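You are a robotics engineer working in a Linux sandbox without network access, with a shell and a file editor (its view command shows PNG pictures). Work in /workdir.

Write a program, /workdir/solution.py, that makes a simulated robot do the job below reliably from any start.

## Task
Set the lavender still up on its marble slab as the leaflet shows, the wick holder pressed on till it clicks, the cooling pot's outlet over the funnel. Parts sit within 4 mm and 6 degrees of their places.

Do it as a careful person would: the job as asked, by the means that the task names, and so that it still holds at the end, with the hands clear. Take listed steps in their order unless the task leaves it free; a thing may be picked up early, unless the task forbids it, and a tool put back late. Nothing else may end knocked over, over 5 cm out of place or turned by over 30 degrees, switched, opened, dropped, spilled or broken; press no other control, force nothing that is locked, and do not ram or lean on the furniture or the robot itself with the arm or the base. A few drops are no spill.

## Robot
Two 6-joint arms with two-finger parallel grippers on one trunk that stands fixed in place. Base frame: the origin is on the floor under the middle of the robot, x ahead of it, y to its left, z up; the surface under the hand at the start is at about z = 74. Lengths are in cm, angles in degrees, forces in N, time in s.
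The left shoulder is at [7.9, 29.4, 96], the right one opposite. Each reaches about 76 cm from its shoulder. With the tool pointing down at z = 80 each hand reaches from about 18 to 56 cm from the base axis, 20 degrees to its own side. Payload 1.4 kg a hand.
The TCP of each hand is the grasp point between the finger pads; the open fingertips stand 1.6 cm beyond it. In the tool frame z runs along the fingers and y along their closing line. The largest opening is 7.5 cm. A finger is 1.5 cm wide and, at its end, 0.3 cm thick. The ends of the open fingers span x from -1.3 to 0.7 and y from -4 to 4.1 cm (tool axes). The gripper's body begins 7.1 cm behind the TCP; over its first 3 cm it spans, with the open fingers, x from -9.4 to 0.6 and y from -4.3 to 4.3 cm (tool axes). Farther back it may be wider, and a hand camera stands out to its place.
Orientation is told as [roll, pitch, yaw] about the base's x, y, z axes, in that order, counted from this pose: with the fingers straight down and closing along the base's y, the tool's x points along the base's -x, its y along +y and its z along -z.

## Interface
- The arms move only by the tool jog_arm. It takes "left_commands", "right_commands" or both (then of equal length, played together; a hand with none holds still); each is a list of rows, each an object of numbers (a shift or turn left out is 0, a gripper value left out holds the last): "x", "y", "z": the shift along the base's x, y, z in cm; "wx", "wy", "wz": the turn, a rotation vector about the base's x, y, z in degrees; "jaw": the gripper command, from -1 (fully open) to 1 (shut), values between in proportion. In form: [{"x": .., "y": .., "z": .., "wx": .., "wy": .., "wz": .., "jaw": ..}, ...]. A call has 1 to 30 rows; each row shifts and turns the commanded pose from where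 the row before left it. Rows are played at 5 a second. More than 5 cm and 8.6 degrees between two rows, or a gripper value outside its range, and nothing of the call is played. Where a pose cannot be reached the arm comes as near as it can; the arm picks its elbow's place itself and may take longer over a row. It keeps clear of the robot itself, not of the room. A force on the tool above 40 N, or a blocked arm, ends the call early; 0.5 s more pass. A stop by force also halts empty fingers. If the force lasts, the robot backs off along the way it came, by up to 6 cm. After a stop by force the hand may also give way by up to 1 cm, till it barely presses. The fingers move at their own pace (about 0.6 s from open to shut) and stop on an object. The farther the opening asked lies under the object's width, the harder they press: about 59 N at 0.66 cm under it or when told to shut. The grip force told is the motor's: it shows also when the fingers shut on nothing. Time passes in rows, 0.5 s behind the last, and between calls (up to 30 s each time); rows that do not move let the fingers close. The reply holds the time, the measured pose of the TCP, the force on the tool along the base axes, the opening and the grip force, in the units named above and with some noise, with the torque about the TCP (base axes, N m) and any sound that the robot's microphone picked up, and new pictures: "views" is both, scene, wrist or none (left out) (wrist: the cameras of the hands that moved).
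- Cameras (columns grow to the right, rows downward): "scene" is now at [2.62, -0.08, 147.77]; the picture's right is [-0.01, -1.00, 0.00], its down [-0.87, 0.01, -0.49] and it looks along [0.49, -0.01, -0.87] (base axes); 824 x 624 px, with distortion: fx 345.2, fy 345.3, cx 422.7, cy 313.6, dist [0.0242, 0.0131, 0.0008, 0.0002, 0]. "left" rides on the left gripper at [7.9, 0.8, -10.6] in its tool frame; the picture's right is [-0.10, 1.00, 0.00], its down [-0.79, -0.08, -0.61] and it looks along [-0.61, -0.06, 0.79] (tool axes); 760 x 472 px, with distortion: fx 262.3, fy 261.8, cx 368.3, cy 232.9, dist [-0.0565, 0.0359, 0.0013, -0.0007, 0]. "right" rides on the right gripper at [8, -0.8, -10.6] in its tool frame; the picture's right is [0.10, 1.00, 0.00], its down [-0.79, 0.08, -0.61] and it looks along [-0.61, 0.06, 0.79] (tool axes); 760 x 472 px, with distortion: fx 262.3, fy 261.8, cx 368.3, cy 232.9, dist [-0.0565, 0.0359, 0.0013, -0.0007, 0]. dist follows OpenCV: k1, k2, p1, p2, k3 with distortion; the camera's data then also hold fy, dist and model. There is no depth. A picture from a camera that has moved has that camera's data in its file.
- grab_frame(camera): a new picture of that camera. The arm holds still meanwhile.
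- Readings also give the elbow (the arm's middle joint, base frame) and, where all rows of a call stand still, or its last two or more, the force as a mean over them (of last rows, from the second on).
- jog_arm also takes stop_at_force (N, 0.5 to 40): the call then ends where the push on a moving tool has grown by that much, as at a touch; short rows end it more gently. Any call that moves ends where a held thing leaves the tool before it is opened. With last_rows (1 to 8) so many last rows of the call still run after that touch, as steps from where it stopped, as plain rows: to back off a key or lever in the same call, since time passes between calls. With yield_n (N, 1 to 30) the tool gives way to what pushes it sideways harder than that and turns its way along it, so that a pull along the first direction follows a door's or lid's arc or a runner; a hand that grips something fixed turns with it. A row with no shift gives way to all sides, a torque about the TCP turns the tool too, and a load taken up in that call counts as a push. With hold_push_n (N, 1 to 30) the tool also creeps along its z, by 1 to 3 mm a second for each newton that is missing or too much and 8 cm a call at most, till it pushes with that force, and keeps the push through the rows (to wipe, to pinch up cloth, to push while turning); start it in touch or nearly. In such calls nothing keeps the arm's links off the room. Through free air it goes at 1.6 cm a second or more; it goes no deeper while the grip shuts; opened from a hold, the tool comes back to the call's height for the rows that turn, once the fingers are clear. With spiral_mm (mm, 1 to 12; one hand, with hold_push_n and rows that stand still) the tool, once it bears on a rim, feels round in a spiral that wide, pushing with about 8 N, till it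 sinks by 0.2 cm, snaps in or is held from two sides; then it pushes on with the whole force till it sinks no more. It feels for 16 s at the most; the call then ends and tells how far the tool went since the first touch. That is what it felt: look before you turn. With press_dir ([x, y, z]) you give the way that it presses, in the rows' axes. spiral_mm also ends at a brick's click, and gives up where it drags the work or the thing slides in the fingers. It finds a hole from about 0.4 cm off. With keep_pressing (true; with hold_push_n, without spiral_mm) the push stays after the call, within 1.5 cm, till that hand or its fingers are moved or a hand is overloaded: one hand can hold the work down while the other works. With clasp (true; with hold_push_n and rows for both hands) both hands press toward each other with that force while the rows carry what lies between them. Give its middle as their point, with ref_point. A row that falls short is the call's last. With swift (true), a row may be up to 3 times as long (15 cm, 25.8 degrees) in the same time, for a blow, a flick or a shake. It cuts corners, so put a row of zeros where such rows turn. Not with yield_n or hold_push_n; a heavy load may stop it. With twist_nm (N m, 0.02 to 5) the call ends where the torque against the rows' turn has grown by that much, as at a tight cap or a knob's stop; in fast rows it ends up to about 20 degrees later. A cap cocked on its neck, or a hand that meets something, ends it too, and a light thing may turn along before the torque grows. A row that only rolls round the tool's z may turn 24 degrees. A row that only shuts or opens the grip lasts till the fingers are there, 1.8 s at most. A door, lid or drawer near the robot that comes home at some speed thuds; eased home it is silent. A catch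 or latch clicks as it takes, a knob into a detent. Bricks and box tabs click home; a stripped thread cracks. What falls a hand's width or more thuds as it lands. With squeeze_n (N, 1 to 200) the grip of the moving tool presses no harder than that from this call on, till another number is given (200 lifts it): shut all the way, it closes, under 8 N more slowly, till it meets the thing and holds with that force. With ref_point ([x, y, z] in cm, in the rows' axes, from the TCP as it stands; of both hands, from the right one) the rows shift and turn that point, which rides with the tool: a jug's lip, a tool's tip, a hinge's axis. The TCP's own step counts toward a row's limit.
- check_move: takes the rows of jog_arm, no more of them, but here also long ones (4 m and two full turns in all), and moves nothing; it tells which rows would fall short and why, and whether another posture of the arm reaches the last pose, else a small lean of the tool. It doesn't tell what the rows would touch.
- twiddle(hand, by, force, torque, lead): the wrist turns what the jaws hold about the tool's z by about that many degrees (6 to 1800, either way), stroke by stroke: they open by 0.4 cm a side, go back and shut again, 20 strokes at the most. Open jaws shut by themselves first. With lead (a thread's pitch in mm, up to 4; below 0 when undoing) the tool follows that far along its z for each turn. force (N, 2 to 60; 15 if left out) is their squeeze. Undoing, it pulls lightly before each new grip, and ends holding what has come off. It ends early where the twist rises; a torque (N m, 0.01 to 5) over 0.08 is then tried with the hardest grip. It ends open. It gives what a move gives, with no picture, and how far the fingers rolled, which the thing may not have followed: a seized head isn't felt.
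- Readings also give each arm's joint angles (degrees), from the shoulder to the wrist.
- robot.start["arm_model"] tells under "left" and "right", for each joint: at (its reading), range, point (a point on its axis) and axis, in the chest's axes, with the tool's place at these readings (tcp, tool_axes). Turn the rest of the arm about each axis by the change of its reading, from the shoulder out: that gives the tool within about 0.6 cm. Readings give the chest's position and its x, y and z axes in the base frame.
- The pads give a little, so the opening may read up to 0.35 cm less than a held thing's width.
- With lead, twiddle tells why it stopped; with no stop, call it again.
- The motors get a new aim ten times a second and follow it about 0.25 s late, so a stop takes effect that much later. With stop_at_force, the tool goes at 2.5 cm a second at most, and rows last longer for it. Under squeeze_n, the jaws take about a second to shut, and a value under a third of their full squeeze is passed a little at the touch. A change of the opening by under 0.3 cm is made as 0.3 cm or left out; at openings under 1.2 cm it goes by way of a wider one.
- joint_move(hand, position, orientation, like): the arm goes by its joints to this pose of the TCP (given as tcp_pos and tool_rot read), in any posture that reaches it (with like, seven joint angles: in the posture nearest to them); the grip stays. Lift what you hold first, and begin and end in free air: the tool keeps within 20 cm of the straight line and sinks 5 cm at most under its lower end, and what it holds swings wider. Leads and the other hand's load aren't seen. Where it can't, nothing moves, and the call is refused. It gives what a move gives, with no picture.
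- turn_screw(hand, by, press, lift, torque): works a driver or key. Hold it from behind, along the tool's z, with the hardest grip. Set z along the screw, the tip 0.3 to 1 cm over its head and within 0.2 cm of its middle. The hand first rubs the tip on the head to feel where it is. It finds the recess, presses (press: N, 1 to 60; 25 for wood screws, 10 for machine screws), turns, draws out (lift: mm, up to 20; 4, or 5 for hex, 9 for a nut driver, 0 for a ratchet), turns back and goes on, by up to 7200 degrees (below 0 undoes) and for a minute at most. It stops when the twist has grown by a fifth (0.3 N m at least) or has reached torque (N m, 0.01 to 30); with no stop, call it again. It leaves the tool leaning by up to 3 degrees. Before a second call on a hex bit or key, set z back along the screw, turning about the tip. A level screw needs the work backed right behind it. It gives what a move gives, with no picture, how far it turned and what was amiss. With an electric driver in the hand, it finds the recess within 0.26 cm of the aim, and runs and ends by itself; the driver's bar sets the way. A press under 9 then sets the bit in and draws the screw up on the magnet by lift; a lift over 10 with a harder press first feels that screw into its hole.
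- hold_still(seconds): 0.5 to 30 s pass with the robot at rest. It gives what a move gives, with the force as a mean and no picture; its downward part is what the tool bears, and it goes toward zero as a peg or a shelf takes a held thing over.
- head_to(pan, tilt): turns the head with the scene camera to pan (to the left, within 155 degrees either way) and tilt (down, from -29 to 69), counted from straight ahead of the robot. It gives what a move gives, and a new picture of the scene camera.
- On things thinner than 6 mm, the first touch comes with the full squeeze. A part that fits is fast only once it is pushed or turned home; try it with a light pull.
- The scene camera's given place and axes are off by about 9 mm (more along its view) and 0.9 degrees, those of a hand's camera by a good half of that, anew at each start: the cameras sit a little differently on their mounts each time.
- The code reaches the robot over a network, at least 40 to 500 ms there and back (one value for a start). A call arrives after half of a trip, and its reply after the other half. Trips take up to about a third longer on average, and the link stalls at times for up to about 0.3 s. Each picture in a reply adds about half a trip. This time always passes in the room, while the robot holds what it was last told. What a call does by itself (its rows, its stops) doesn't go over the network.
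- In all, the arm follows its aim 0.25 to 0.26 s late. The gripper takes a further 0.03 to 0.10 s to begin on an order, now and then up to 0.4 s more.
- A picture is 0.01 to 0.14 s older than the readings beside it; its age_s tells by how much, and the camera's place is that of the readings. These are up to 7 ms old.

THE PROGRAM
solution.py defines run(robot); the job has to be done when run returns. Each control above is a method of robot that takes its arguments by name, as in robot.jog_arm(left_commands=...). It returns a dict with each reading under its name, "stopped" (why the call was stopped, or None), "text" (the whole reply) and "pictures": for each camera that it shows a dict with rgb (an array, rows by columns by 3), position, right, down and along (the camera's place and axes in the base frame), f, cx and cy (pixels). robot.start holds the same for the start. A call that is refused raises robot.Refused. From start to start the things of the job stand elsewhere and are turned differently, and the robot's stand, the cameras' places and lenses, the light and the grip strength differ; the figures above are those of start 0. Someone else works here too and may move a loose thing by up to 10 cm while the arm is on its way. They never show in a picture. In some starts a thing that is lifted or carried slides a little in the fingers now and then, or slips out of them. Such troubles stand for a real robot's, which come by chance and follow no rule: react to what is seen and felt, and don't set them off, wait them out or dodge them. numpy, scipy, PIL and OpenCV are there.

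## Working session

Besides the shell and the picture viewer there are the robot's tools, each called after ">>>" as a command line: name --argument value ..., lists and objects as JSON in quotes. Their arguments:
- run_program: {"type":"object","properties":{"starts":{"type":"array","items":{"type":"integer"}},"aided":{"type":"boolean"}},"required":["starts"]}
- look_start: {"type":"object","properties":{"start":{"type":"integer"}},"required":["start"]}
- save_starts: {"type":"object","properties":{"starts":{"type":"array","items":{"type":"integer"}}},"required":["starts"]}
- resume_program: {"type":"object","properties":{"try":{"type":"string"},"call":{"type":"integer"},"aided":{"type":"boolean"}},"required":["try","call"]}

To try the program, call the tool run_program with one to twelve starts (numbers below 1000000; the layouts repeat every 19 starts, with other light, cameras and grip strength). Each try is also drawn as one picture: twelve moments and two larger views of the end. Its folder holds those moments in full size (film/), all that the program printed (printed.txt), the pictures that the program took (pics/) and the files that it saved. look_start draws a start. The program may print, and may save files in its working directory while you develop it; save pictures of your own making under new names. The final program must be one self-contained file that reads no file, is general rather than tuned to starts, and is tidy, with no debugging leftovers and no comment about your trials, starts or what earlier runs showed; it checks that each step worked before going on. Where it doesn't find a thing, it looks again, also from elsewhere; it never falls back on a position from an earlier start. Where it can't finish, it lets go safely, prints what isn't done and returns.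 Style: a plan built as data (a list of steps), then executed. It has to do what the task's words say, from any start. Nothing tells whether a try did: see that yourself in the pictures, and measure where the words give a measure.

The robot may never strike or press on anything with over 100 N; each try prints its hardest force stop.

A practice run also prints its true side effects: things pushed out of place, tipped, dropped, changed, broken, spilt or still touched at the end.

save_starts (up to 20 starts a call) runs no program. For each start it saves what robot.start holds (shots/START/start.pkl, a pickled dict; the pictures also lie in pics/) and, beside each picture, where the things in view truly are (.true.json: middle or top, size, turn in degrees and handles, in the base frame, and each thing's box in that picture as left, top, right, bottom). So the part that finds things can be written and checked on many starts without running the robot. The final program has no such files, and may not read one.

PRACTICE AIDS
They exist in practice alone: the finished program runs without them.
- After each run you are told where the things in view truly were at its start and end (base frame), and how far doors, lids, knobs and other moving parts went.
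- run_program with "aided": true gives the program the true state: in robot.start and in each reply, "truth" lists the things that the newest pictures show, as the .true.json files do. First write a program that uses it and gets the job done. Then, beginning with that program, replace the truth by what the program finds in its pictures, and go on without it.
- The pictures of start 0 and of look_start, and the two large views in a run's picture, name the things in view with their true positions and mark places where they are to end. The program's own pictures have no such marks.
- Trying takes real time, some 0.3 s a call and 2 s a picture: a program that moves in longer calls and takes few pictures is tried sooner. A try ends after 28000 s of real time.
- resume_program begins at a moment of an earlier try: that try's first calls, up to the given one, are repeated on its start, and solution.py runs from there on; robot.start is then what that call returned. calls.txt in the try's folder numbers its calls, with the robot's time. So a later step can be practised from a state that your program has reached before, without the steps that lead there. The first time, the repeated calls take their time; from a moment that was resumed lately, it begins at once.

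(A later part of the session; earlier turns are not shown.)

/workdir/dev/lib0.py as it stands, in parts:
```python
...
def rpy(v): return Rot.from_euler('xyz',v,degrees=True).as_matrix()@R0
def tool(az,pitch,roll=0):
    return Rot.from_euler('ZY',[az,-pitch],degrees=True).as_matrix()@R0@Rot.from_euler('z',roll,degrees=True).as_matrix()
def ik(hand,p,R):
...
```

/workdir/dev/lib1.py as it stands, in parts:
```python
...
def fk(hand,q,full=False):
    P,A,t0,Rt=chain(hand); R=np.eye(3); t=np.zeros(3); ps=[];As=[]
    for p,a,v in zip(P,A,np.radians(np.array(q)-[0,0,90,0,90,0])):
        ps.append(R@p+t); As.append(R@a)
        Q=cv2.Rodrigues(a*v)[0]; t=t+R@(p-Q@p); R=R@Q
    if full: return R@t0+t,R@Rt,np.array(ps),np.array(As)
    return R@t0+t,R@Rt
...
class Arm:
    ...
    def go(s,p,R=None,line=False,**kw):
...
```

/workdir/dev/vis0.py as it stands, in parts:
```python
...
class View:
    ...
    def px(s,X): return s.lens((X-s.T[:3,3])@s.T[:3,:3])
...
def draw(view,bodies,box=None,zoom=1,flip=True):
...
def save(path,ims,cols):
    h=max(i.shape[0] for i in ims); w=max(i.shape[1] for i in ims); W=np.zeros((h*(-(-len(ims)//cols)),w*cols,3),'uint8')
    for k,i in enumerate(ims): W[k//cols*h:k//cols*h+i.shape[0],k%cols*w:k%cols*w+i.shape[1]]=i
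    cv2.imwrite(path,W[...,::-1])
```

View /workdir/start0/pics/000_scene.png

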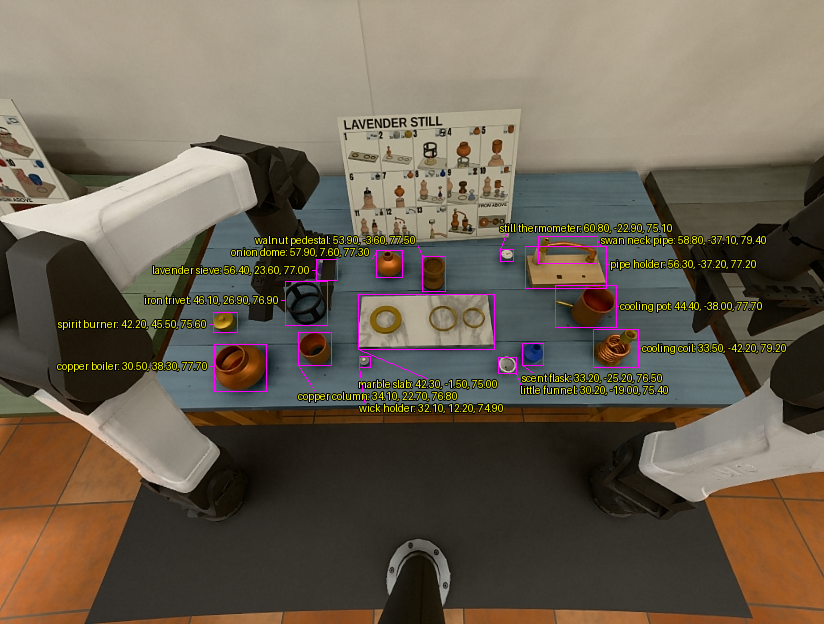

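```bash
cd /workdir/dev; export OMP_NUM_THREADS=1 OPENBLAS_NUM_THREADS=1; cat t2.py; cat ../solution.py; python -c "
import pickle
T,log=pickle.load(open('../runs/005_start0/log.pkl','rb'))
print(type(T))
for k in (T.items() if isinstance(T,dict) else T): print(k)
for l in log: print(l[0],l[1],l[2]['position'],l[2]['along'])
c=pickle.load(open('cal1.pkl','rb')); print(type(c), c.keys() if isinstance(c,dict) else len(c))
"; ls ../pics ../runs/004_start4/pics
```

```text
from lib1 import *
from vis0 import *
from scipy.optimize import least_squares
D=pickle.load(open('cal1.pkl','rb'))
def tools(h,q):
    p,R,ps,As=fk(h,q,True); return pose(R,p),ps,As
def grav(h,q):
    T,ps,As=tools(h,q); com=[(ps[1]+ps[2])/2,(ps[2]+ps[3])/2,(ps[3]+ps[4])/2,ps[4],app(T,np.array([-3.5,0,-8]))]; m=[1.4,1.0,.45,.4,.7]
    return np.array([sum(m[k]*9.8*np.cross(com[k]-ps[j],[0,0,-1])@As[j]/100 for k in range(5) if k+1>=j) for j in range(6)])
for r in (0,3,10):
  for h in ('left','right'):
    E=[d for d in D if d[0][:2]==(r,h)]
    Q=np.array([d[0][3] for d in E]); QC=np.array([d[0][2] for d in E]); G=np.array([grav(h,q) for q in Q]); S=np.sign(QC-Q)
    M=[inv(tools(h,q)[0])@d[2] for q,d in zip(Q,E)]
    raw=np.array([diff(d[1],d[2]) for d in E])
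    def model(x,use):
        out=[]
        for q,g,s,m in zip(Q,G,S,M):
            dq=x[:6]+use[0]*x[6:12]*g+use[1]*x[12:18]*s
            out.append(nudge(pose(),x[24:30])@tools(h,q+dq)[0]@nudge(m,x[18:24]))
        return out
    sig=np.r_[[3]*6,[1,.3,.3,2,2,2],[1]*6,[.3]*3,[.008]*3,[.1,.1,.1,.002,.002,.004]]
    print(r,h,'raw mean',raw.mean(0)*[1,1,1,57,57,57],'sd',raw.std(0)*[1,1,1,57,57,57])
    for use in ((0,0),(1,0),(1,1)):
        f=lambda x:np.array([diff(d[1],T) for d,T in zip(E,model(x,use))])
        x=least_squares(lambda x:np.r_[(f(x)/[.1,.1,.1,.004,.004,.004]).ravel(),x/sig],np.zeros(30),loss='soft_l1').x
        print('   ',use,'res',f(x).std(0)*[1,1,1,57,57,57],'off',x[:6],*(('flex',x[6:12],'lash',x[12:18],'mount',x[18:24]*[1,1,1,57,57,57]) if use[1] else ()))
import sys; sys.path.insert(0,'/workdir/dev')
from lib1 import *
def run(robot):
    L=Arm(robot,'left'); Rr=Arm(robot,'right')
    T={t['name']:t for t in robot.start['truth']}
    c=np.array(T['marble slab']['centre']); out={}; rng=np.random.default_rng(1)
    mode={42:'pics',47:'fine',46:'press'}[int(c[0])]
    def rec(key,A,*extra): out.setdefault(key,[]).append((A.qc.copy(),{k:v for k,v in A.last.items() if k not in('truth','pictures')},*extra))
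    if mode=='pics':
        for A,s in ((L,1),(Rr,-1)):
            A.go([48,30*s,108],tool(0,80))
            for jaw in (-1,-.4,.3,1):
                A.goq([A.qc]*4,jaw=jaw); r=robot.grab_frame(camera=A.h); rec('jaw'+A.h,A,r['pictures'][A.h])
            A.goq([A.qc]*4,jaw=-1)
        Rr.go([36,-22,100],tool(80,30))
        for az,p in ((0,0),(-85,0),(0,60)):
            L.go([38,10,97],tool(az,p)); r=Rr.snap(); Rr.last=L.last=r=robot.jog_arm(right_commands=[{'x':0}],views='both'); rec('out',L,r['pictures'])
    if mode=='fine':
        A=L; A.go([42,20,92],tool(-15,15)); q0=A.qc.copy()
        for d in [.15]*30+[-.15]*30: A.goq(A.qc+d); rec('steps',A)
        for k in range(16):
            q=q0+rng.uniform(-2,2,6); amp=np.array([.55,1.3,1.2,1.2,1.1,1.])
            f=[1.5,-1.3,1.15,-1,.9,-.8,.6,-.4,0] if k%2 else [1.5,1.5,-1.3,-1.3,1.1,1.1,-.9,-.9,.7,.7,-.5,-.5,0]
            A.goq([q+a*amp for a in f]); rec('dither',A)
        for k in range(14):
            s=rng.choice([-1,1],6); A.goq(q0-3*s); A.goq([q0+s*x for x in np.linspace(-2,1,2 if k%2 else 8)]); rec('approach',A,s)
        r=robot.hold_still(seconds=3); A.last=r; rec('approach',A,s)
    if mode=='press':
        A=Rr; A.go([40,-14,95],tool(20,0),jaw=1); p=np.r_[c[0]-5,c[1]-5,82.]
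        A.go(p,tool(20,0),line=True); rec('press',A); q=A.qc.copy()
        rows=A.rows([ik(A.h,p-[0,0,k*.5],tool(20,0)) for k in range(1,21)])
        A.last=robot.jog_arm(right_commands=rows,stop_at_force=6); rec('press',A)
        A.last=robot.hold_still(seconds=1); rec('press',A)
        for k in range(6): A.last=robot.jog_arm(right_commands=[{'z':-.5},{},{},{}]); rec('press',A)
        A.last=robot.jog_arm(right_commands=[{'z':1}]*8); rec('press',A)
        A.last=robot.jog_arm(right_commands=[{'z':-.5}]*20,stop_at_force=3); rec('press',A)
        A.last=robot.jog_arm(right_commands=[{}]*25,hold_push_n=25); rec('press',A)
        A.last=robot.hold_still(seconds=1); rec('press',A)
        A.last=robot.jog_arm(right_commands=[{'z':1}]*6); rec('press',A)
    pickle.dump((T,out),open('log.pkl','wb'))
<class 'dict'>
('marble slab', {'name': 'marble slab', 'centre': [42.3, -1.5, 75.0], 'size': [31.0, 13.6, 2.0], 'yaw': -89.0, 'tilt': 0, 'foot_top_z': [74.0, 76.0]})
('spirit burner', {'name': 'spirit burner', 'centre': [42.2, 45.5, 75.6], 'size': [4.4, 4.4, 3.2], 'yaw': 84.0, 'tilt': 0, 'foot_top_z': [74.0, 77.2]})
('iron trivet', {'name': 'iron trivet', 'centre': [46.1, 26.9, 76.9], 'size': [8.5, 8.5, 5.8], 'yaw': 87.0, 'tilt': 0, 'foot_top_z': [74.0, 79.8]})
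('copper boiler', {'name': 'copper boiler', 'centre': [30.5, 38.3, 77.7], 'size': [10.0, 10.0, 7.4], 'yaw': 32.0, 'tilt': 0, 'foot_top_z': [74.0, 81.4]})
('copper column', {'name': 'copper column', 'centre': [34.1, 22.7, 76.8], 'size': [5.8, 5.8, 5.7], 'yaw': 107.0, 'tilt': 0, 'foot_top_z': [74.0, 79.7]})
('lavender sieve', {'name': 'lavender sieve', 'centre': [56.4, 23.6, 77.0], 'size': [4.8, 4.8, 6.0], 'yaw': 87.0, 'tilt': 0, 'foot_top_z': [74.0, 80.0]})
('onion dome', {'name': 'onion dome', 'centre': [57.9, 7.6, 77.3], 'size': [6.9, 6.7, 6.6], 'yaw': 147.0, 'tilt': 0, 'foot_top_z': [74.0, 80.6]})
('scent flask', {'name': 'scent flask', 'centre': [33.2, -25.2, 76.5], 'size': [4.2, 4.2, 5.0], 'yaw': -1.0, 'tilt': 0, 'foot_top_z': [74.0, 79.0]})
('little funnel', {'name': 'little funnel', 'centre': [30.2, -19.0, 75.4], 'size': [3.6, 3.4, 2.9], 'yaw': 141.0, 'tilt': 0, 'foot_top_z': [74.0, 76.9]})
('walnut pedestal', {'name': 'walnut pedestal', 'centre': [53.9, -3.6, 77.5], 'size': [5.6, 5.6, 7.0], 'yaw': 4.0, 'tilt': 0, 'foot_top_z': [74.0, 81.0]})
('cooling pot', {'name': 'cooling pot', 'centre': [44.4, -38.0, 77.7], 'size': [11.0, 7.1, 7.5], 'yaw': 66.0, 'tilt': 0, 'foot_top_z': [74.0, 81.5]})
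('cooling coil', {'name': 'cooling coil', 'centre': [33.5, -42.2, 79.2], 'size': [6.0, 6.0, 10.5], 'yaw': -99.0, 'tilt': 0, 'foot_top_z': [74.0, 84.5]})
('swan neck pipe', {'name': 'swan neck pipe', 'centre': [58.8, -37.1, 79.4], 'size': [15.6, 2.1, 9.5], 'yaw': -89.0, 'tilt': 0, 'foot_top_z': [74.6, 84.1]})
('still thermometer', {'name': 'still thermometer', 'centre': [60.8, -22.9, 75.1], 'size': [3.0, 3.0, 2.3], 'yaw': 95.0, 'tilt': 0, 'foot_top_z': [74.0, 76.3]})
('wick holder', {'name': 'wick holder', 'centre': [32.1, 12.2, 74.9], 'size': [2.1, 2.1, 1.9], 'yaw': -21.0, 'tilt': 0, 'foot_top_z': [74.0, 75.9]})
('pipe holder', {'name': 'pipe holder', 'centre': [56.3, -37.2, 77.2], 'size': [18.0, 9.0, 6.5], 'yaw': -89.0, 'tilt': 0, 'foot_top_z': [74.0, 80.5]})
spirit burner left [34.86 42.97 92.57] [ 0.5944  0.1948 -0.7802]
spirit burner left [30.94 41.34 91.19] [ 0.5579  0.1807 -0.81  ]
spirit burner left [29.02 40.56 87.98] [ 0.7787  0.2722 -0.5652]
spirit burner left [36.24 52.52 92.03] [ 0.4017 -0.4887 -0.7744]
spirit burner left [41.93 36.46 91.09] [ 0.0121  0.5865 -0.8098]
iron trivet left [38.23 28.15 95.41] [ 0.6172 -0.1066 -0.7796]
iron trivet left [34.42 28.43 93.97] [ 0.5801 -0.1059 -0.8076]
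iron trivet left [32.28 28.59 90.73] [ 0.8181 -0.1219 -0.562 ]
iron trivet left [44.09 35.83 94.67] [ 0.1288 -0.6126 -0.7798]
iron trivet left [41.56 18.96 93.63] [ 0.2854  0.5168 -0.8072]
copper boiler left [22.79 36.49 96.8 ] [ 0.6056  0.1434 -0.7828]
copper boiler left [19.   35.15 96.03] [ 0.5795  0.1351 -0.8037]
copper boiler left [17.05 34.51 92.92] [ 0.8052  0.2119 -0.5539]
copper boiler left [25.   45.77 95.81] [ 0.356  -0.5153 -0.7796]
copper boiler left [29.7  29.33 95.85] [ 0.0762  0.5932 -0.8015]
lavender sieve left [44.59 25.65 95.22] [ 0.6176 -0.1397 -0.7739]
lavender sieve left [42.47 25.9  90.44] [ 0.8099 -0.1623 -0.5638]
lavender sieve left [54.95 32.67 95.27] [ 0.1027 -0.6224 -0.7759]
lavender sieve left [54.58 32.35 95.07] [ 0.1769 -0.6163 -0.7674]
copper column left [44.17 29.71 93.42] [-0.4563 -0.4132 -0.7881]
copper column left [40.1  30.82 92.32] [-0.4854 -0.403  -0.7759]
copper column left [37.54 31.33 93.17] [-0.2122 -0.4707 -0.8564]
copper column left [37.56 31.25 93.25] [-0.2112 -0.4682 -0.858 ]
copper column left [28.75 20.42 93.9 ] [ 0.4661  0.2239 -0.856 ]
onion dome left [48.34 16.96 92.76] [ 0.5685 -0.4769 -0.6704]
wick holder left [30.69 18.8  91.02] [ 0.2816 -0.4591 -0.8425]
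wick holder left [27.03 21.57 89.64] [ 0.2209 -0.4172 -0.8816]
wick holder left [24.25 23.74 87.55] [ 0.3816 -0.5477 -0.7446]
wick holder left [37.   19.68 89.02] [-0.3431 -0.3551 -0.8696]
wick holder left [25.97 12.17 90.07] [ 0.5159  0.0516 -0.8551]
scent flask right [ 25.64 -27.2   94.4 ] [ 0.5961  0.1792 -0.7826]
scent flask right [ 21.54 -27.91  93.57] [ 0.5662  0.1739 -0.8058]
scent flask right [ 19.53 -28.24  90.26] [ 0.8049  0.2128 -0.5539]
scent flask right [ 27.58 -17.78  93.3 ] [ 0.3794 -0.5063 -0.7744]
scent flask right [ 32.34 -34.25  93.43] [ 0.0386  0.5902 -0.8064]
little funnel right [ 23.7  -22.86  92.02] [ 0.5414  0.303  -0.7843]
little funnel right [ 19.99 -24.5   91.42] [ 0.5156  0.2907 -0.8061]
little funnel right [ 18.04 -25.37  88.24] [ 0.7371  0.3837 -0.5562]
little funnel right [ 23.12 -13.22  91.28] [ 0.4918 -0.3965 -0.7752]
little funnel right [ 31.75 -28.11  91.3 ] [-0.1042  0.5835 -0.8053]
walnut pedestal right [ 41.81 -10.87  91.41] [ 0.6829  0.4684 -0.5605]
cooling pot right [ 36.67 -37.07  97.1 ] [ 0.6232 -0.0705 -0.7788]
cooling pot right [ 32.97 -36.24  95.75] [ 0.5871 -0.0623 -0.8072]
cooling pot right [ 30.86 -35.78  92.34] [ 0.8207 -0.1102 -0.5606]
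cooling pot right [ 42.29 -29.01  96.04] [ 0.1697 -0.6141 -0.7708]
cooling pot right [ 40.32 -46.26  95.39] [ 0.2486  0.5346 -0.8077]
cooling coil right [ 26.15 -39.56  99.68] [ 0.5817 -0.2007 -0.7883]
cooling coil right [ 22.65 -38.09  98.93] [ 0.5582 -0.1907 -0.8075]
cooling coil right [ 20.68 -37.31  95.82] [ 0.7832 -0.2858 -0.5523]
cooling coil right [ 33.09 -32.86  98.82] [ 0.0337 -0.632  -0.7742]
cooling coil right [ 28.02 -49.24  98.93] [ 0.3662  0.4678 -0.8044]
still thermometer right [ 46.87 -25.6   87.44] [ 0.8165  0.1881 -0.5458]
swan neck pipe right [ 44.7  -35.76  94.44] [ 0.8212 -0.0347 -0.5697]
marble slab right [36.59 -6.81 90.9 ] [ 0.4567  0.4272 -0.7803]
marble slab right [33.38 -9.34 90.12] [ 0.4246  0.402  -0.8112]
marble slab right [ 31.73 -10.48  86.45] [ 0.6162  0.5437 -0.5698]
marble slab right [34.03  2.63 90.85] [ 0.5783 -0.2656 -0.7714]
marble slab right [45.76 -9.79 89.38] [-0.2511  0.5312 -0.8092]
<class 'list'> 127
../pics:
a.png
b.png
c.png
d.png
sheet0.png
sheet1.png
sheet2.png
sheet3.png

../runs/004_start4/pics:
000_left.json
000_left.png
000_right.json
000_right.png
000_scene.json
000_scene.png
005_left.json
005_left.png
007_left.json
007_left.png
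011_left.json
011_left.png
015_left.json
015_left.png
018_left.json
018_left.png
022_left.json
022_left.png
030_right.json
030_right.png
033_right.json
033_right.png
037_right.json
037_right.png
040_right.json
040_right.png
044_right.json
044_right.png
048_right.json
048_right.png
```

```bash
cd /workdir/dev; export OMP_NUM_THREADS=1 OPENBLAS_NUM_THREADS=1; cat > t.py <<'E'
from vis0 import *
T,log=pickle.load(open('../runs/005_start0/log.pkl','rb'))
ims=[]
seen={}
for name,h,pic,last in log:
    if name=='marble slab': continue
    seen.setdefault(name,[]).append(pic)
for name,pics in seen.items():
    for k in ([0,2] if len(pics)>2 else [0]):
        v=View(pics[k]); c=np.array(T[name]['centre']); u=v.px(c[None])[0]; d=np.linalg.norm(c-v.T[:3,3]); r=max(T[name]['size'])*.85/d*262+12
        ims.append(draw(v,[],(u[0]-r,u[1]-r,u[0]+r,u[1]+r),150/r))
save('../pics/a.png',ims,6)
E
python t.py
```

```text
(no output)
```

View /workdir/pics/a.png

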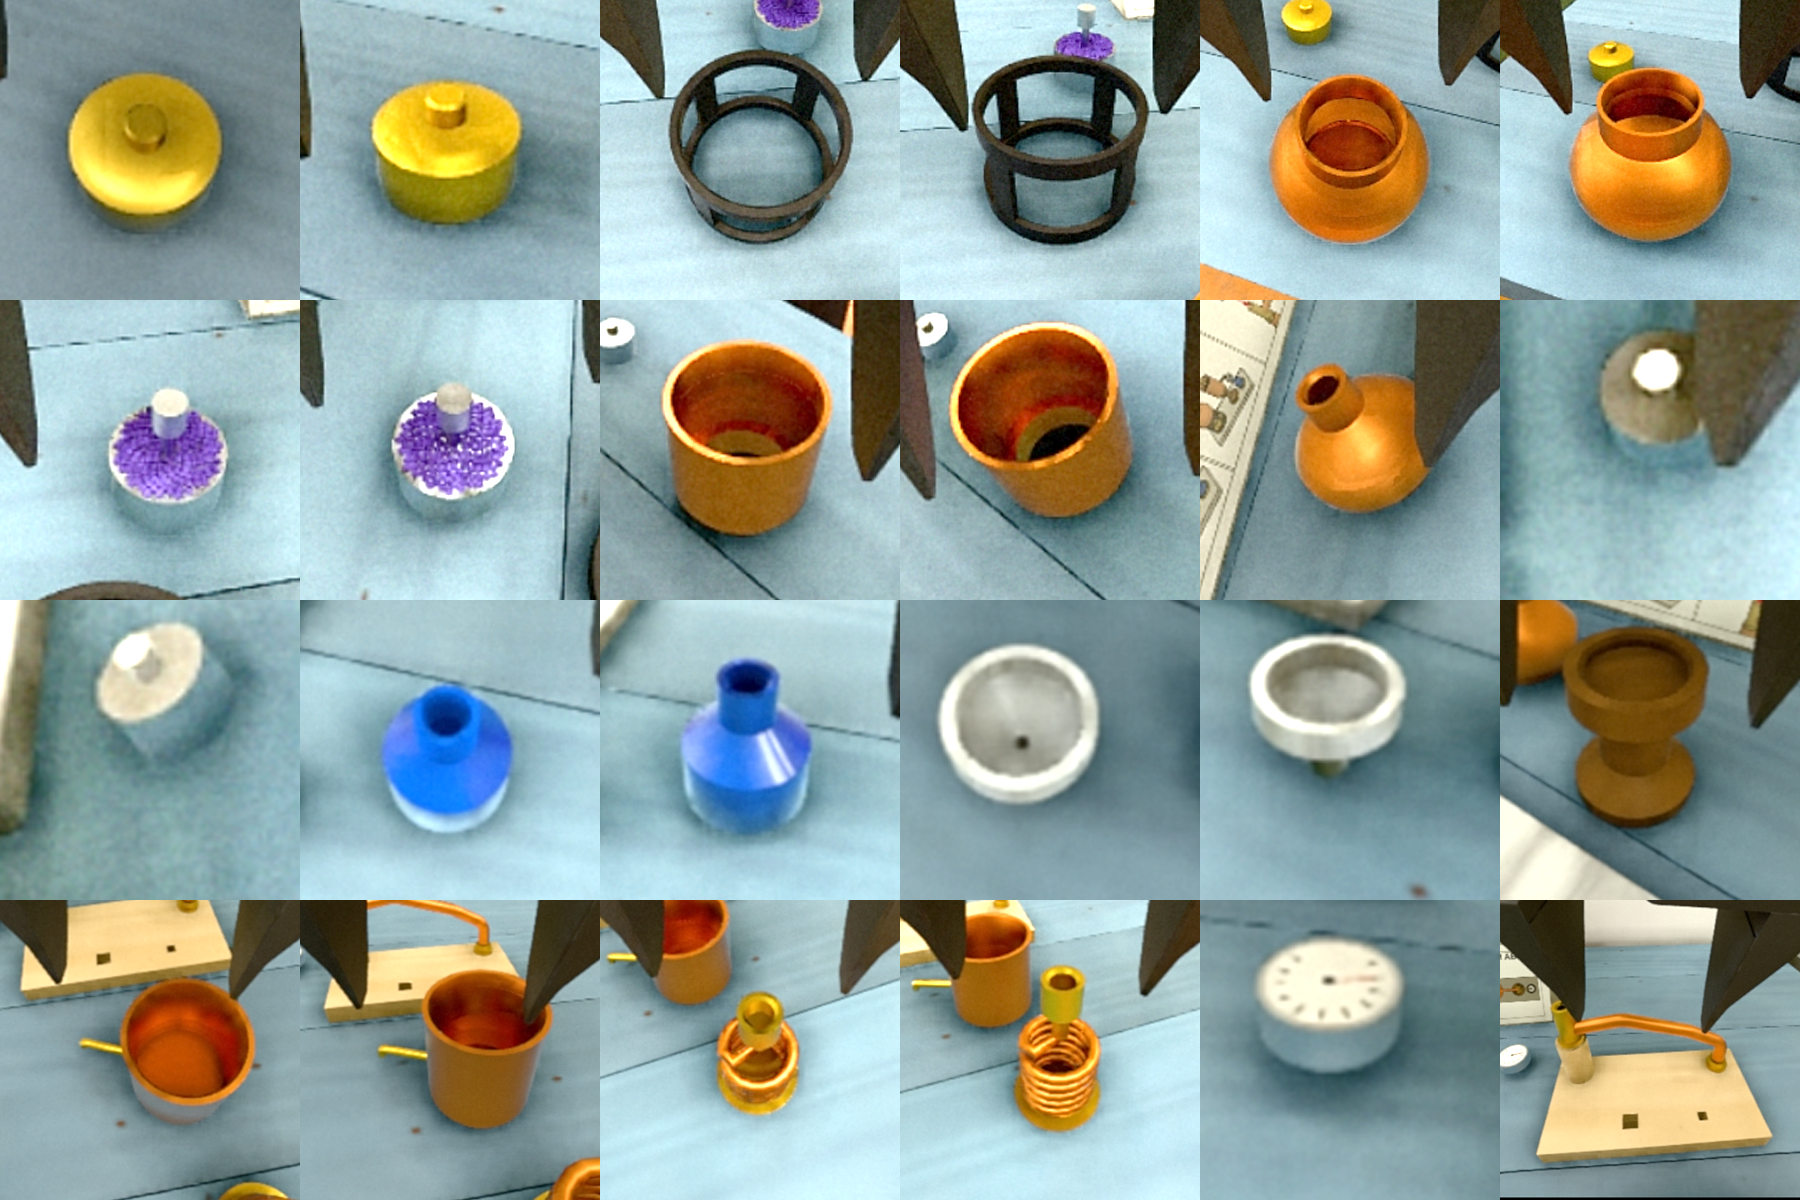

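```bash
cd /workdir/dev; export OMP_NUM_THREADS=1 OPENBLAS_NUM_THREADS=1; cat > t.py <<'E'
from vis0 import *
import glob,json
ims=[]
for f in sorted(glob.glob('../runs/004_start4/pics/*_*.png')):
    im=cv2.imread(f)[...,::-1]
    if 'scene' not in f: im=im[::-1,::-1]
    im=cv2.resize(im,(380,236)); im=im.copy(); cv2.putText(im,f.split('/')[-1],(3,14),0,.5,(255,0,0),1); ims.append(im)
save('../pics/a.png',ims,4)
E
python t.py
```

```text
(no output)
```

View /workdir/pics/a.png

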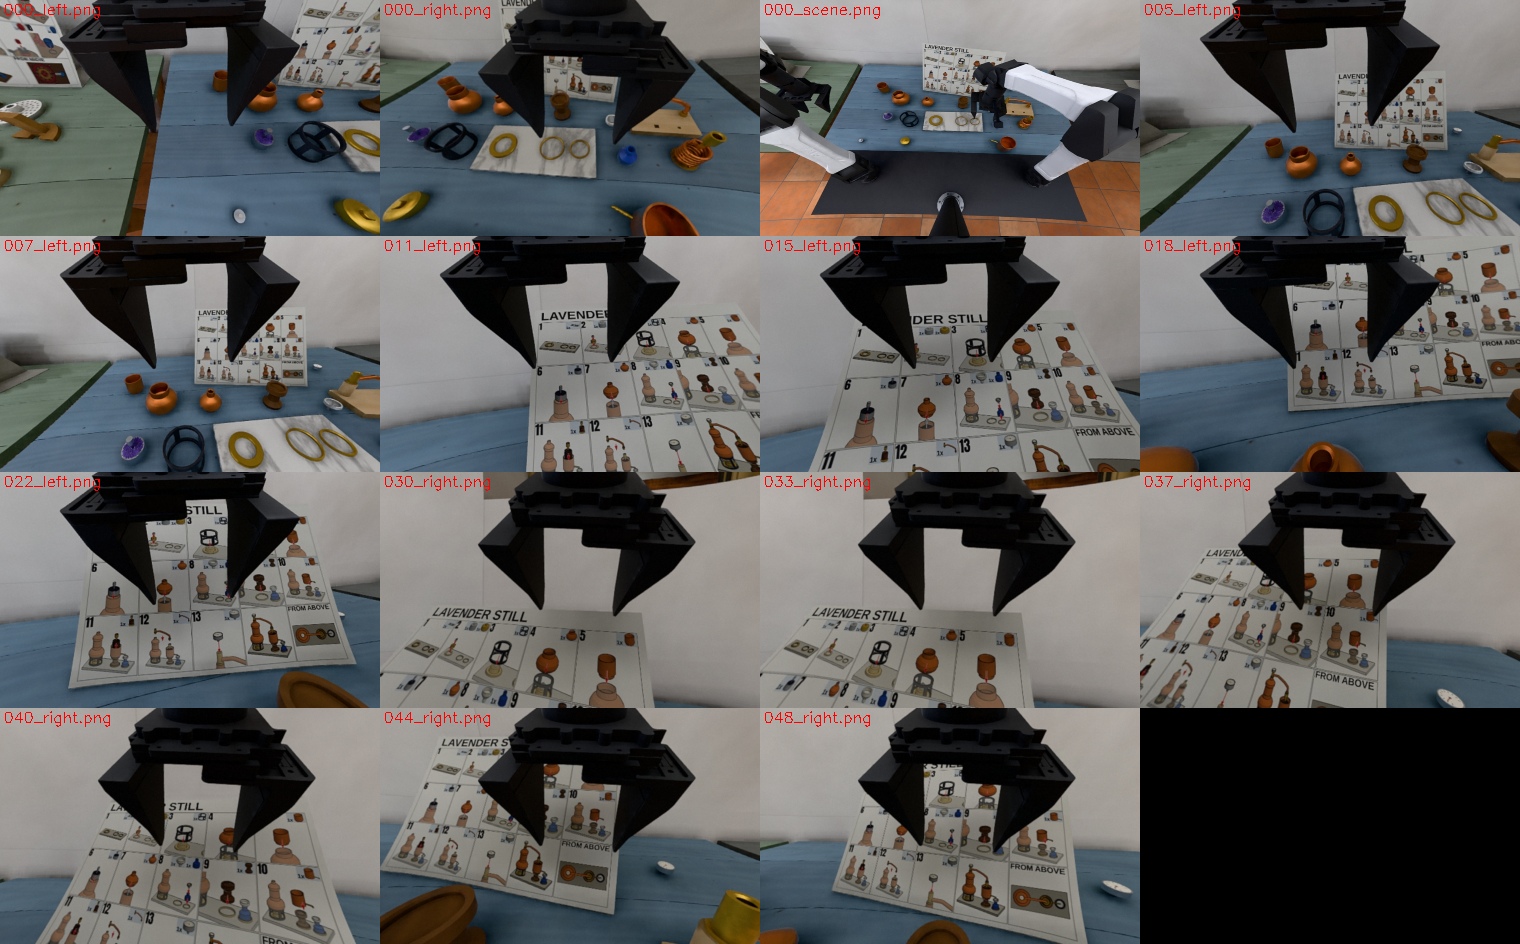

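```bash
cd /workdir/dev; export OMP_NUM_THREADS=1 OPENBLAS_NUM_THREADS=1; cat > t.py <<'E'
from vis0 import *
def crop(f,box,z):
    im=cv2.imread('../runs/004_start4/pics/'+f)[...,::-1][::-1,::-1]
    x0,y0,x1,y1=box; o=cv2.resize(im[y0:y1,x0:x1],None,fx=z,fy=z,interpolation=cv2.INTER_CUBIC)
    return (255*np.clip(o/np.percentile(o,97),0,1)**.8).astype('uint8')
a=crop('022_left.png',(140,200,720,440),3)
b=crop('048_right.png',(140,210,620,430),3.6)
save('../pics/a.png',[a,b],1)
E
python t.py
```

```text
(no output)
```

View /workdir/pics/a.png

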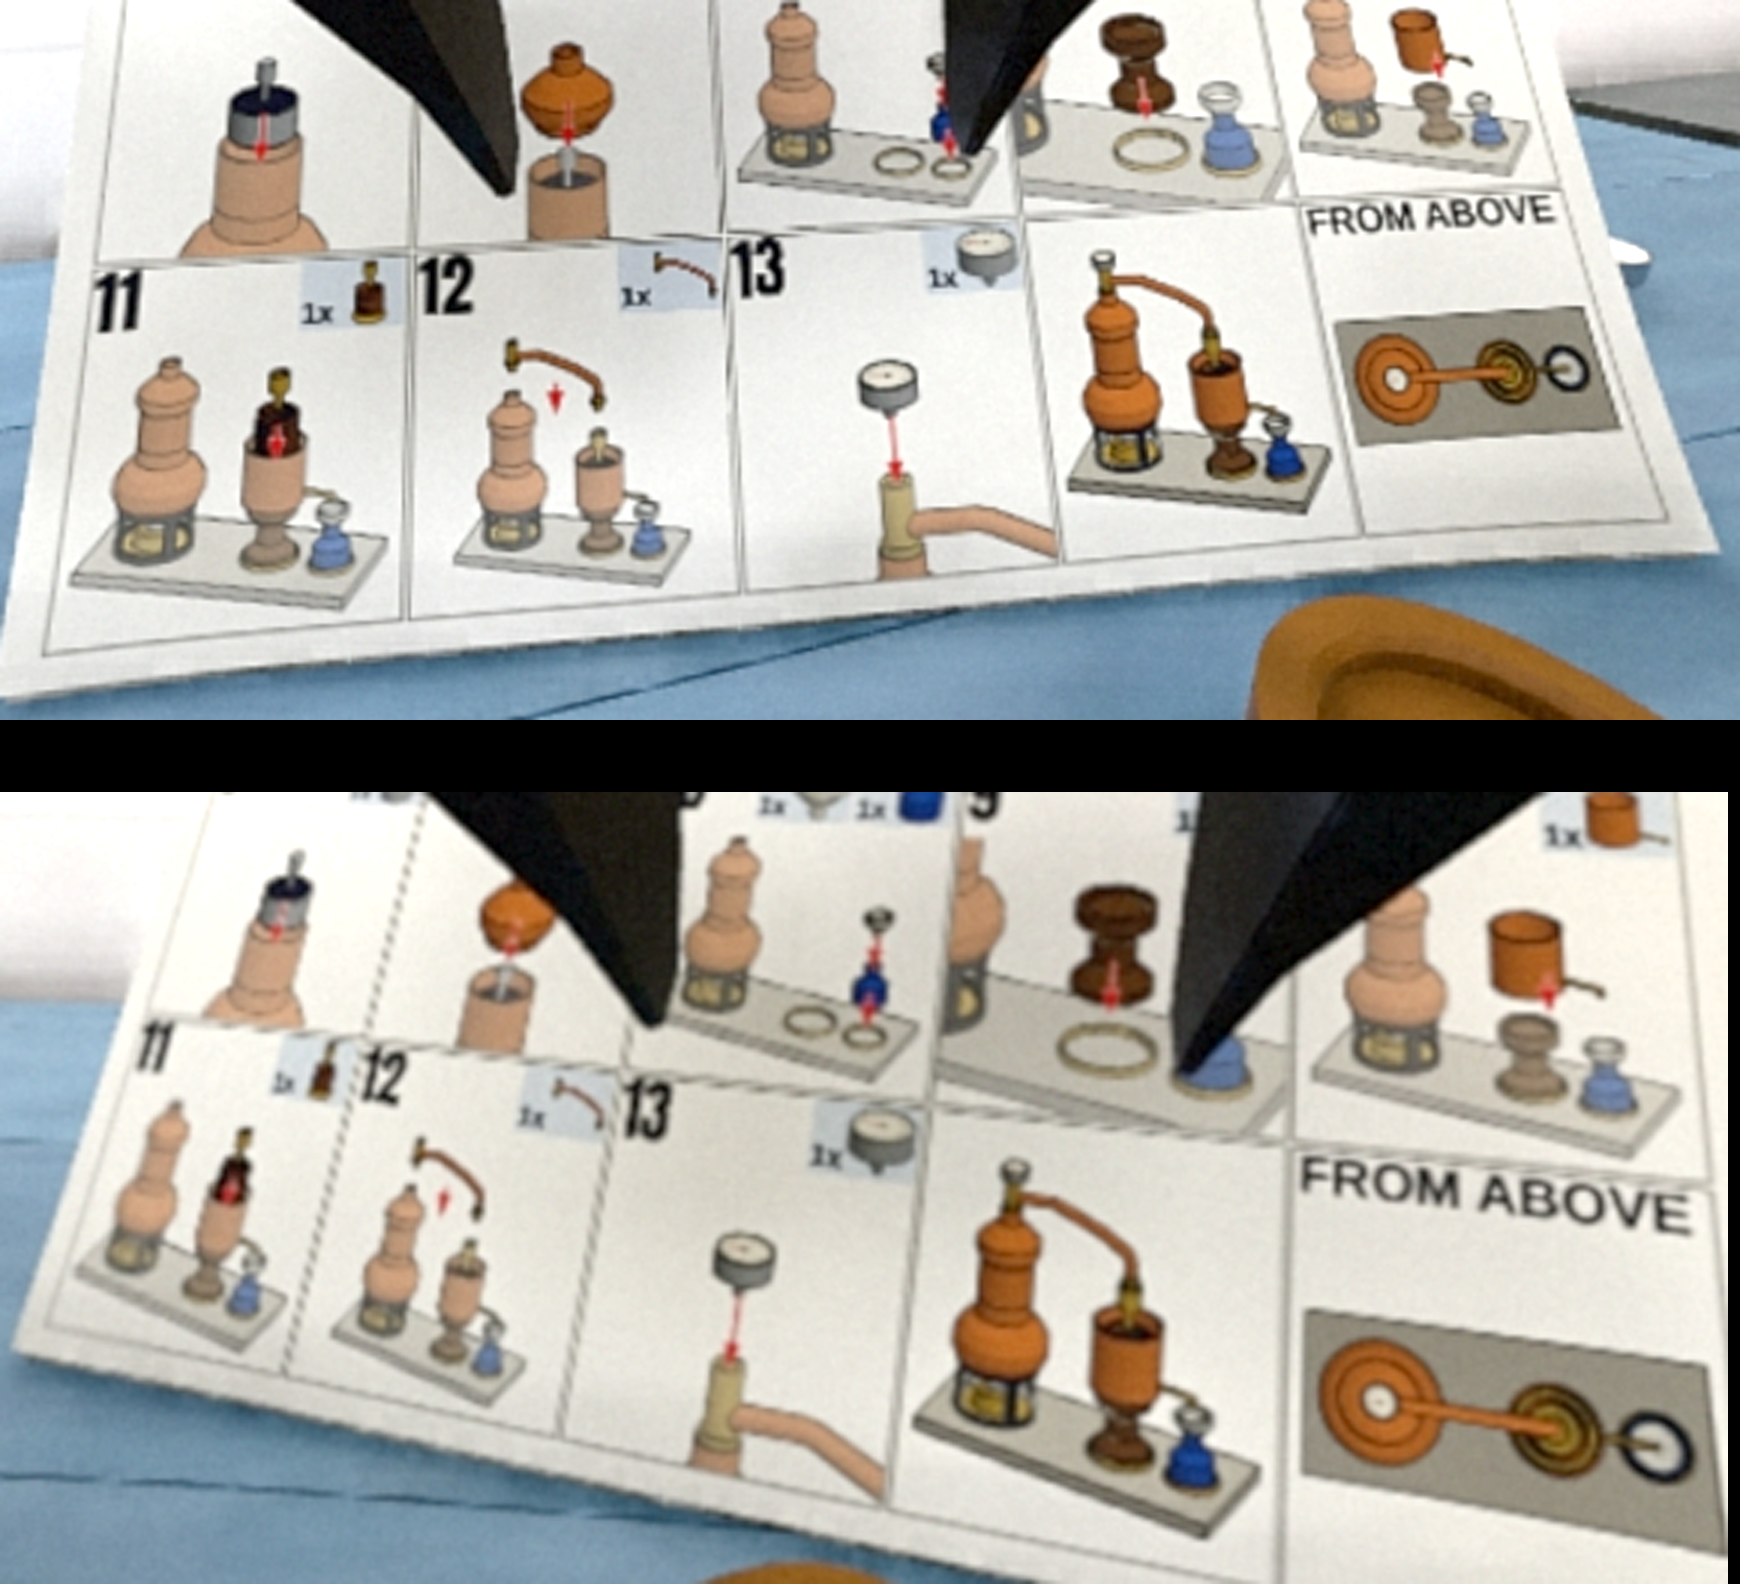

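```bash
cd /workdir/dev; export OMP_NUM_THREADS=1 OPENBLAS_NUM_THREADS=1; cat > t.py <<'E'
from vis0 import *
from lib1 import *
T,out=pickle.load(open('../runs/007_start0/log.pkl','rb'))
ims=[]
for qc,last,pics in out['out']:
    print(pics.keys())
    for cam in ('right','scene'):
        v=View(pics[cam]); q=ik('left',last['left_tcp_pos'],rpy(last['left_tool_rot'])); p,R,ps,As=fk('left',q,True)
        im=(255*np.clip(v.rgb/np.percentile(v.rgb,90),0,1)**.55).astype('uint8').copy()
        pts=np.vstack([ps,p,p+R@[7.9,.8,-10.6]])
        uv=v.px(pts)
        for a in uv: cv2.circle(im,(int(a[0]),int(a[1])),2,(255,0,0),-1)
        if cam=='right': im=im[::-1,::-1]
        ims.append(im)
save('../pics/a.png',ims,2)
E
python t.py
```

```text
dict_keys(['scene', 'right'])
dict_keys(['scene', 'right'])
dict_keys(['scene', 'right'])
```

View /workdir/pics/a.png

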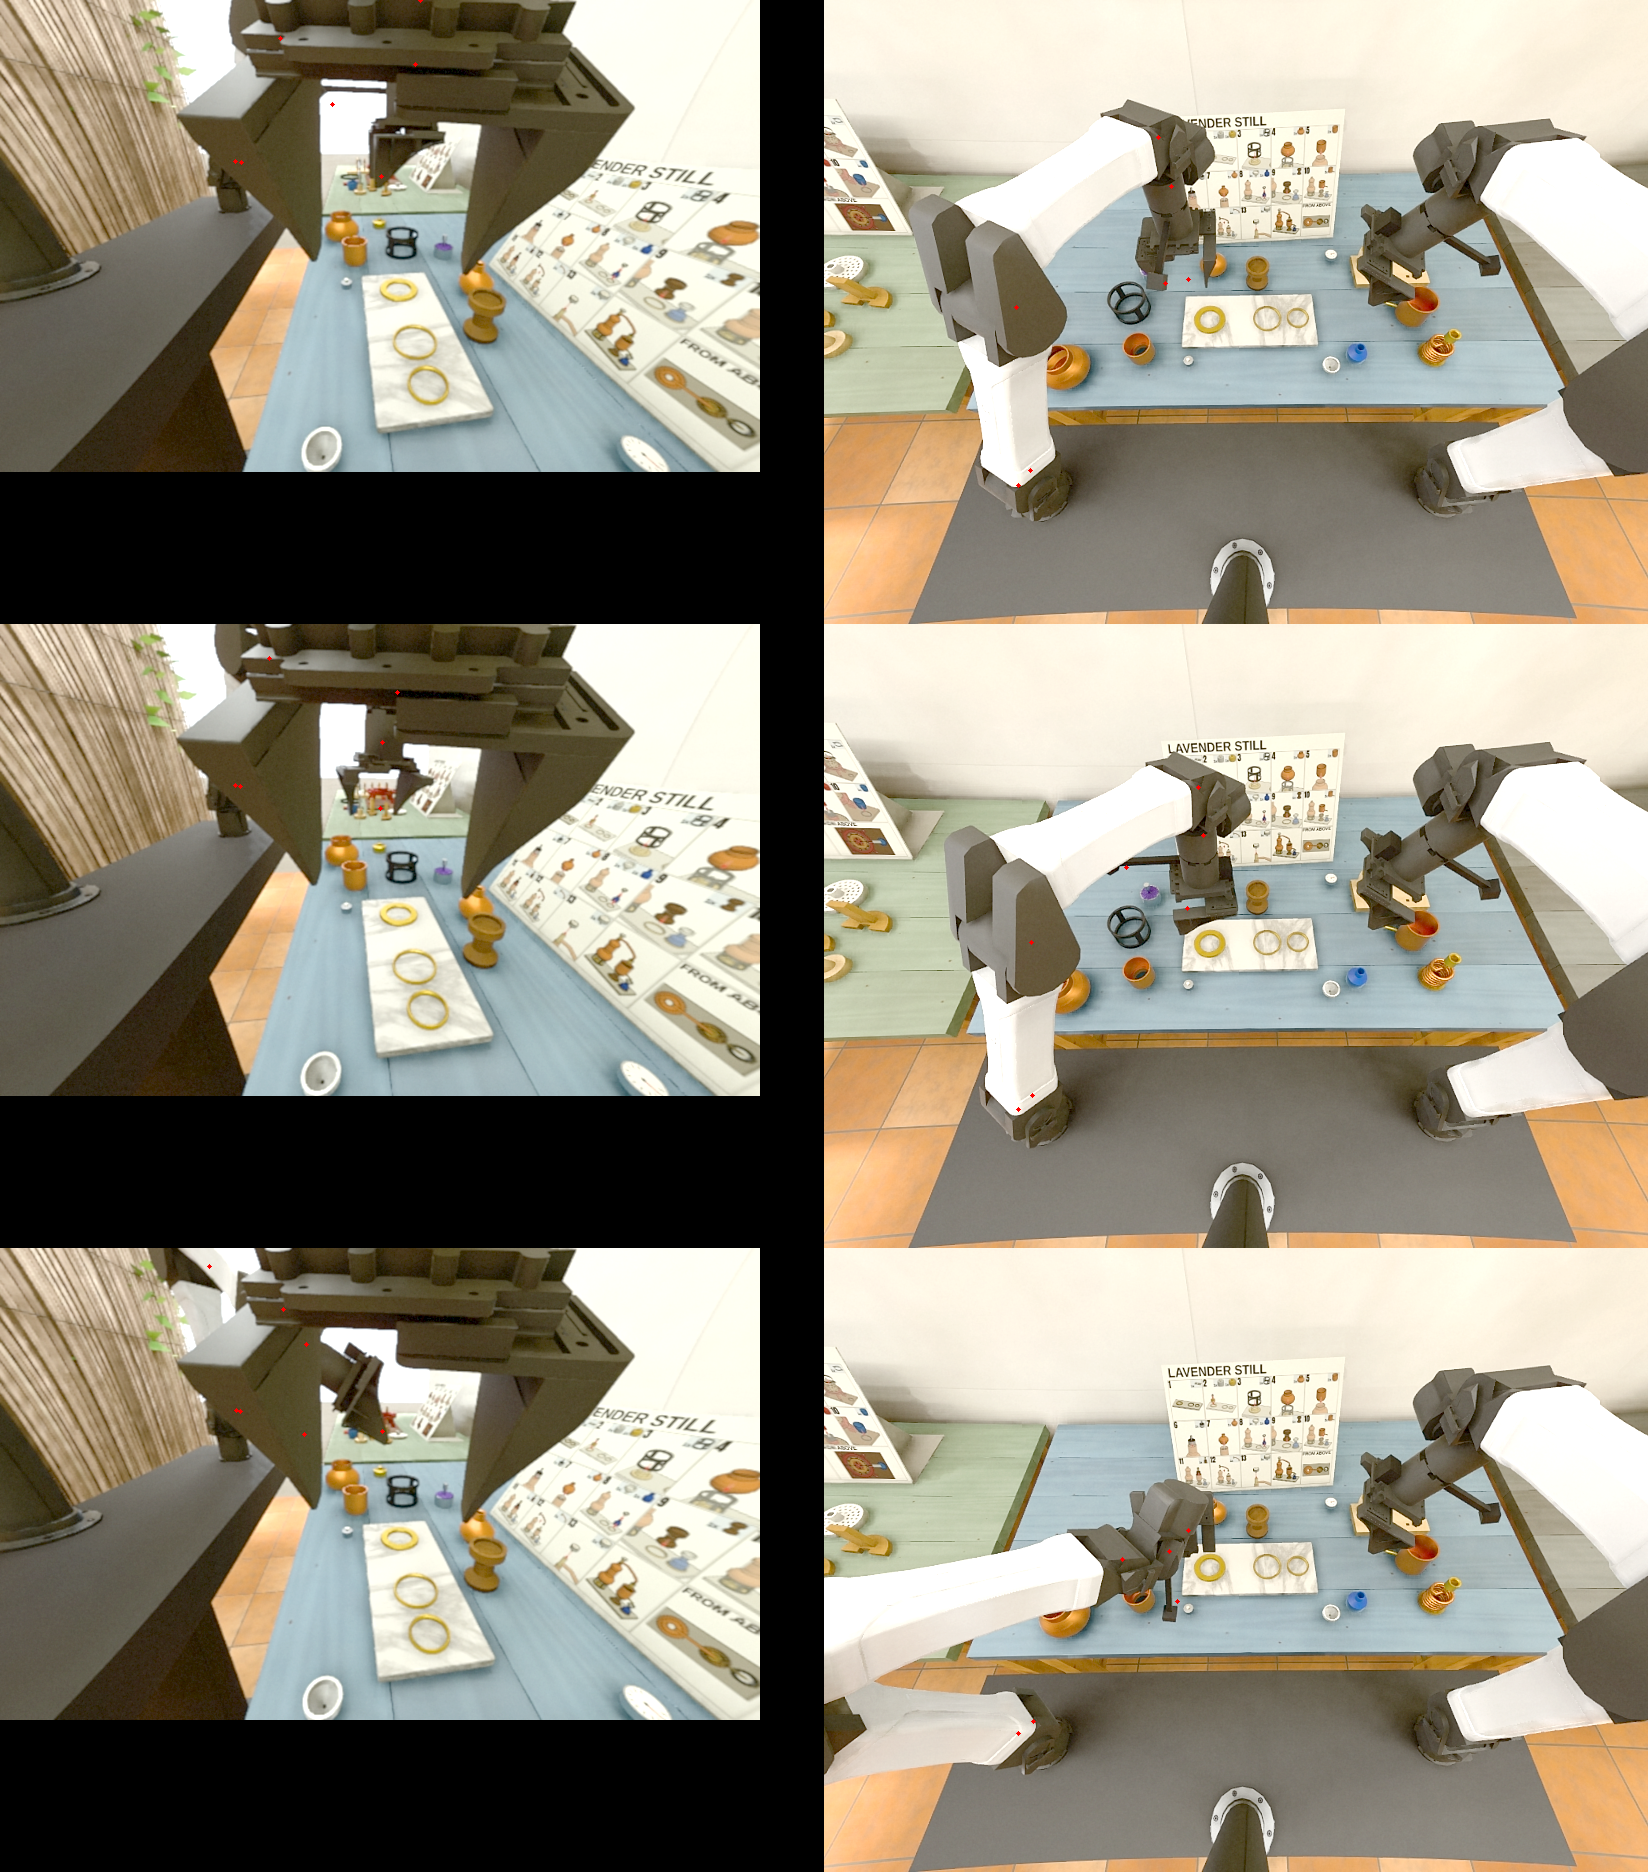

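```bash
cd /workdir; cat > solution.py <<'E'
import sys,os,time; sys.path.insert(0,'/workdir/dev')
from lib1 import *
def run(robot):
    st=int(os.getcwd().split('start')[-1])
    L=Arm(robot,'left'); Rr=Arm(robot,'right')
    T={t['name']:t for t in robot.start['truth']}
    out={}; t0=time.time()
    def rec(key,A,*extra): out.setdefault(key,[]).append((A.qc.copy(),{k:v for k,v in A.last.items() if k not in('truth','pictures')},time.time()-t0,*extra))
    for A,s in ((L,1),(Rr,-1)): A.go([25,48*s,100],tool(40*s,0))
    r=robot.head_to(pan=0,tilt=57); out['scene']=r['pictures']['scene']; T.update({t['name']:t for t in r['truth']})
    if st==19:
        A=L; R=tool(-20,80); A.go([55,25,105],R); A.go([46,8,100],R); rec('cam',A)
        p=np.array([46,8,100.]); p[:2]=[50,2]; A.go(p,R); A.go(p-[0,0,9],R,line=True); p=p-[0,0,9]; rec('cam',A)
        rows=A.rows([ik(A.h,p-[0,0,k*.5],R) for k in range(1,25)])
        A.last=robot.jog_arm(left_commands=rows,stop_at_force=5,views='scene'); rec('cam',A,A.last['pictures'])
        A.last=robot.jog_arm(left_commands=[{'z':1}]*10); rec('cam',A)
    if st==22:
        Rr.go([36,-14,97],tool(70,0))
        for p,R in (([40,10,90],tool(0,0)),([40,10,90],tool(-90,0)),([40,10,90],tool(-45,0)),([44,10,95],tool(0,70)),([40,14,88],tool(-80,30))):
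            L.go(p,R); L.last=robot.hold_still(seconds=.5); r=robot.grab_frame(camera='right'); rec('out',L,r['pictures']['right'])
    pickle.dump((T,out),open('log.pkl','wb'))
E
cd dev; python - <<'E'
from lib1 import *
for p,R in (([55,25,105],tool(-20,80)),([46,8,100],tool(-20,80)),([50,2,100],tool(-20,80)),([50,2,91],tool(-20,80)),([50,2,79],tool(-20,80)),([40,10,90],tool(0,0)),([40,10,90],tool(-90,0)),([40,10,90],tool(-45,0)),([44,10,95],tool(0,70)),([40,14,88],tool(-80,30))):
    print(ik('left',p,R), np.array(p)+R@[8,.8,-10.6])
print(ik('right',[36,-14,97],tool(70,0)))
import json
for s in (0,3):
  for t in json.load(open(f'../shots/{s}/pics/000_scene.true.json')) if 0 else []: print(t)
E
ls ../shots/0/pics
```

```text
[ -0.57   3.06 121.05 -23.45  69.76  -3.73] [44.16 29.8  98.96]
[ 33.34  -0.09 137.18 -36.82 103.13   2.36] [35.16 12.8  93.96]
[ 37.69  13.63 121.38 -34.53 107.41   3.17] [39.16  6.8  93.96]
[ 37.69  27.55 128.08 -55.14 107.41   3.17] [39.16  6.8  84.96]
[ 37.69  53.01 125.35 -77.87 107.41   3.17] [39.16  6.8  72.96]
[27.51 37.93 72.19 69.88 90.   27.51] [ 32.   10.8 100.6]
[ 35.67  34.38  77.95  67.67  90.   -54.33] [ 40.8  18.  100.6]
[ 31.91  39.01  70.4   70.59  90.   -13.09] [ 34.91  16.22 100.6 ]
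[ 39.95   3.73 134.7  -23.03 127.11  15.99] [31.3  10.8  91.11]
[ 19.19  17.18 108.69  38.39  64.12 -57.17] [38.66 26.18 93.18]
[ 32.58  22.67  79.57  77.76  90.   -37.42]
000_left.json
000_left.png
000_left.true.json
000_right.json
000_right.png
000_right.true.json
000_scene.json
000_scene.png
000_scene.true.json
```

```bash
cd /workdir; sed -i 's/Rr.go(\[36,-14,97\],tool(70,0))/Rr.go([45,-25,108],tool(30,50)); Rr.go([39,-4,108],tool(75,55))/' solution.py; cd dev; python - <<'E'
from lib1 import *
print(ik('right',[45,-25,108],tool(30,50)),ik('right',[39,-4,108],tool(75,55)))
E
```

```text
[  0.08  -3.59  96.24  41.42  67.54 -20.3 ] [ 26.89   3.9   90.37  42.09  52.43 -32.6 ]
```

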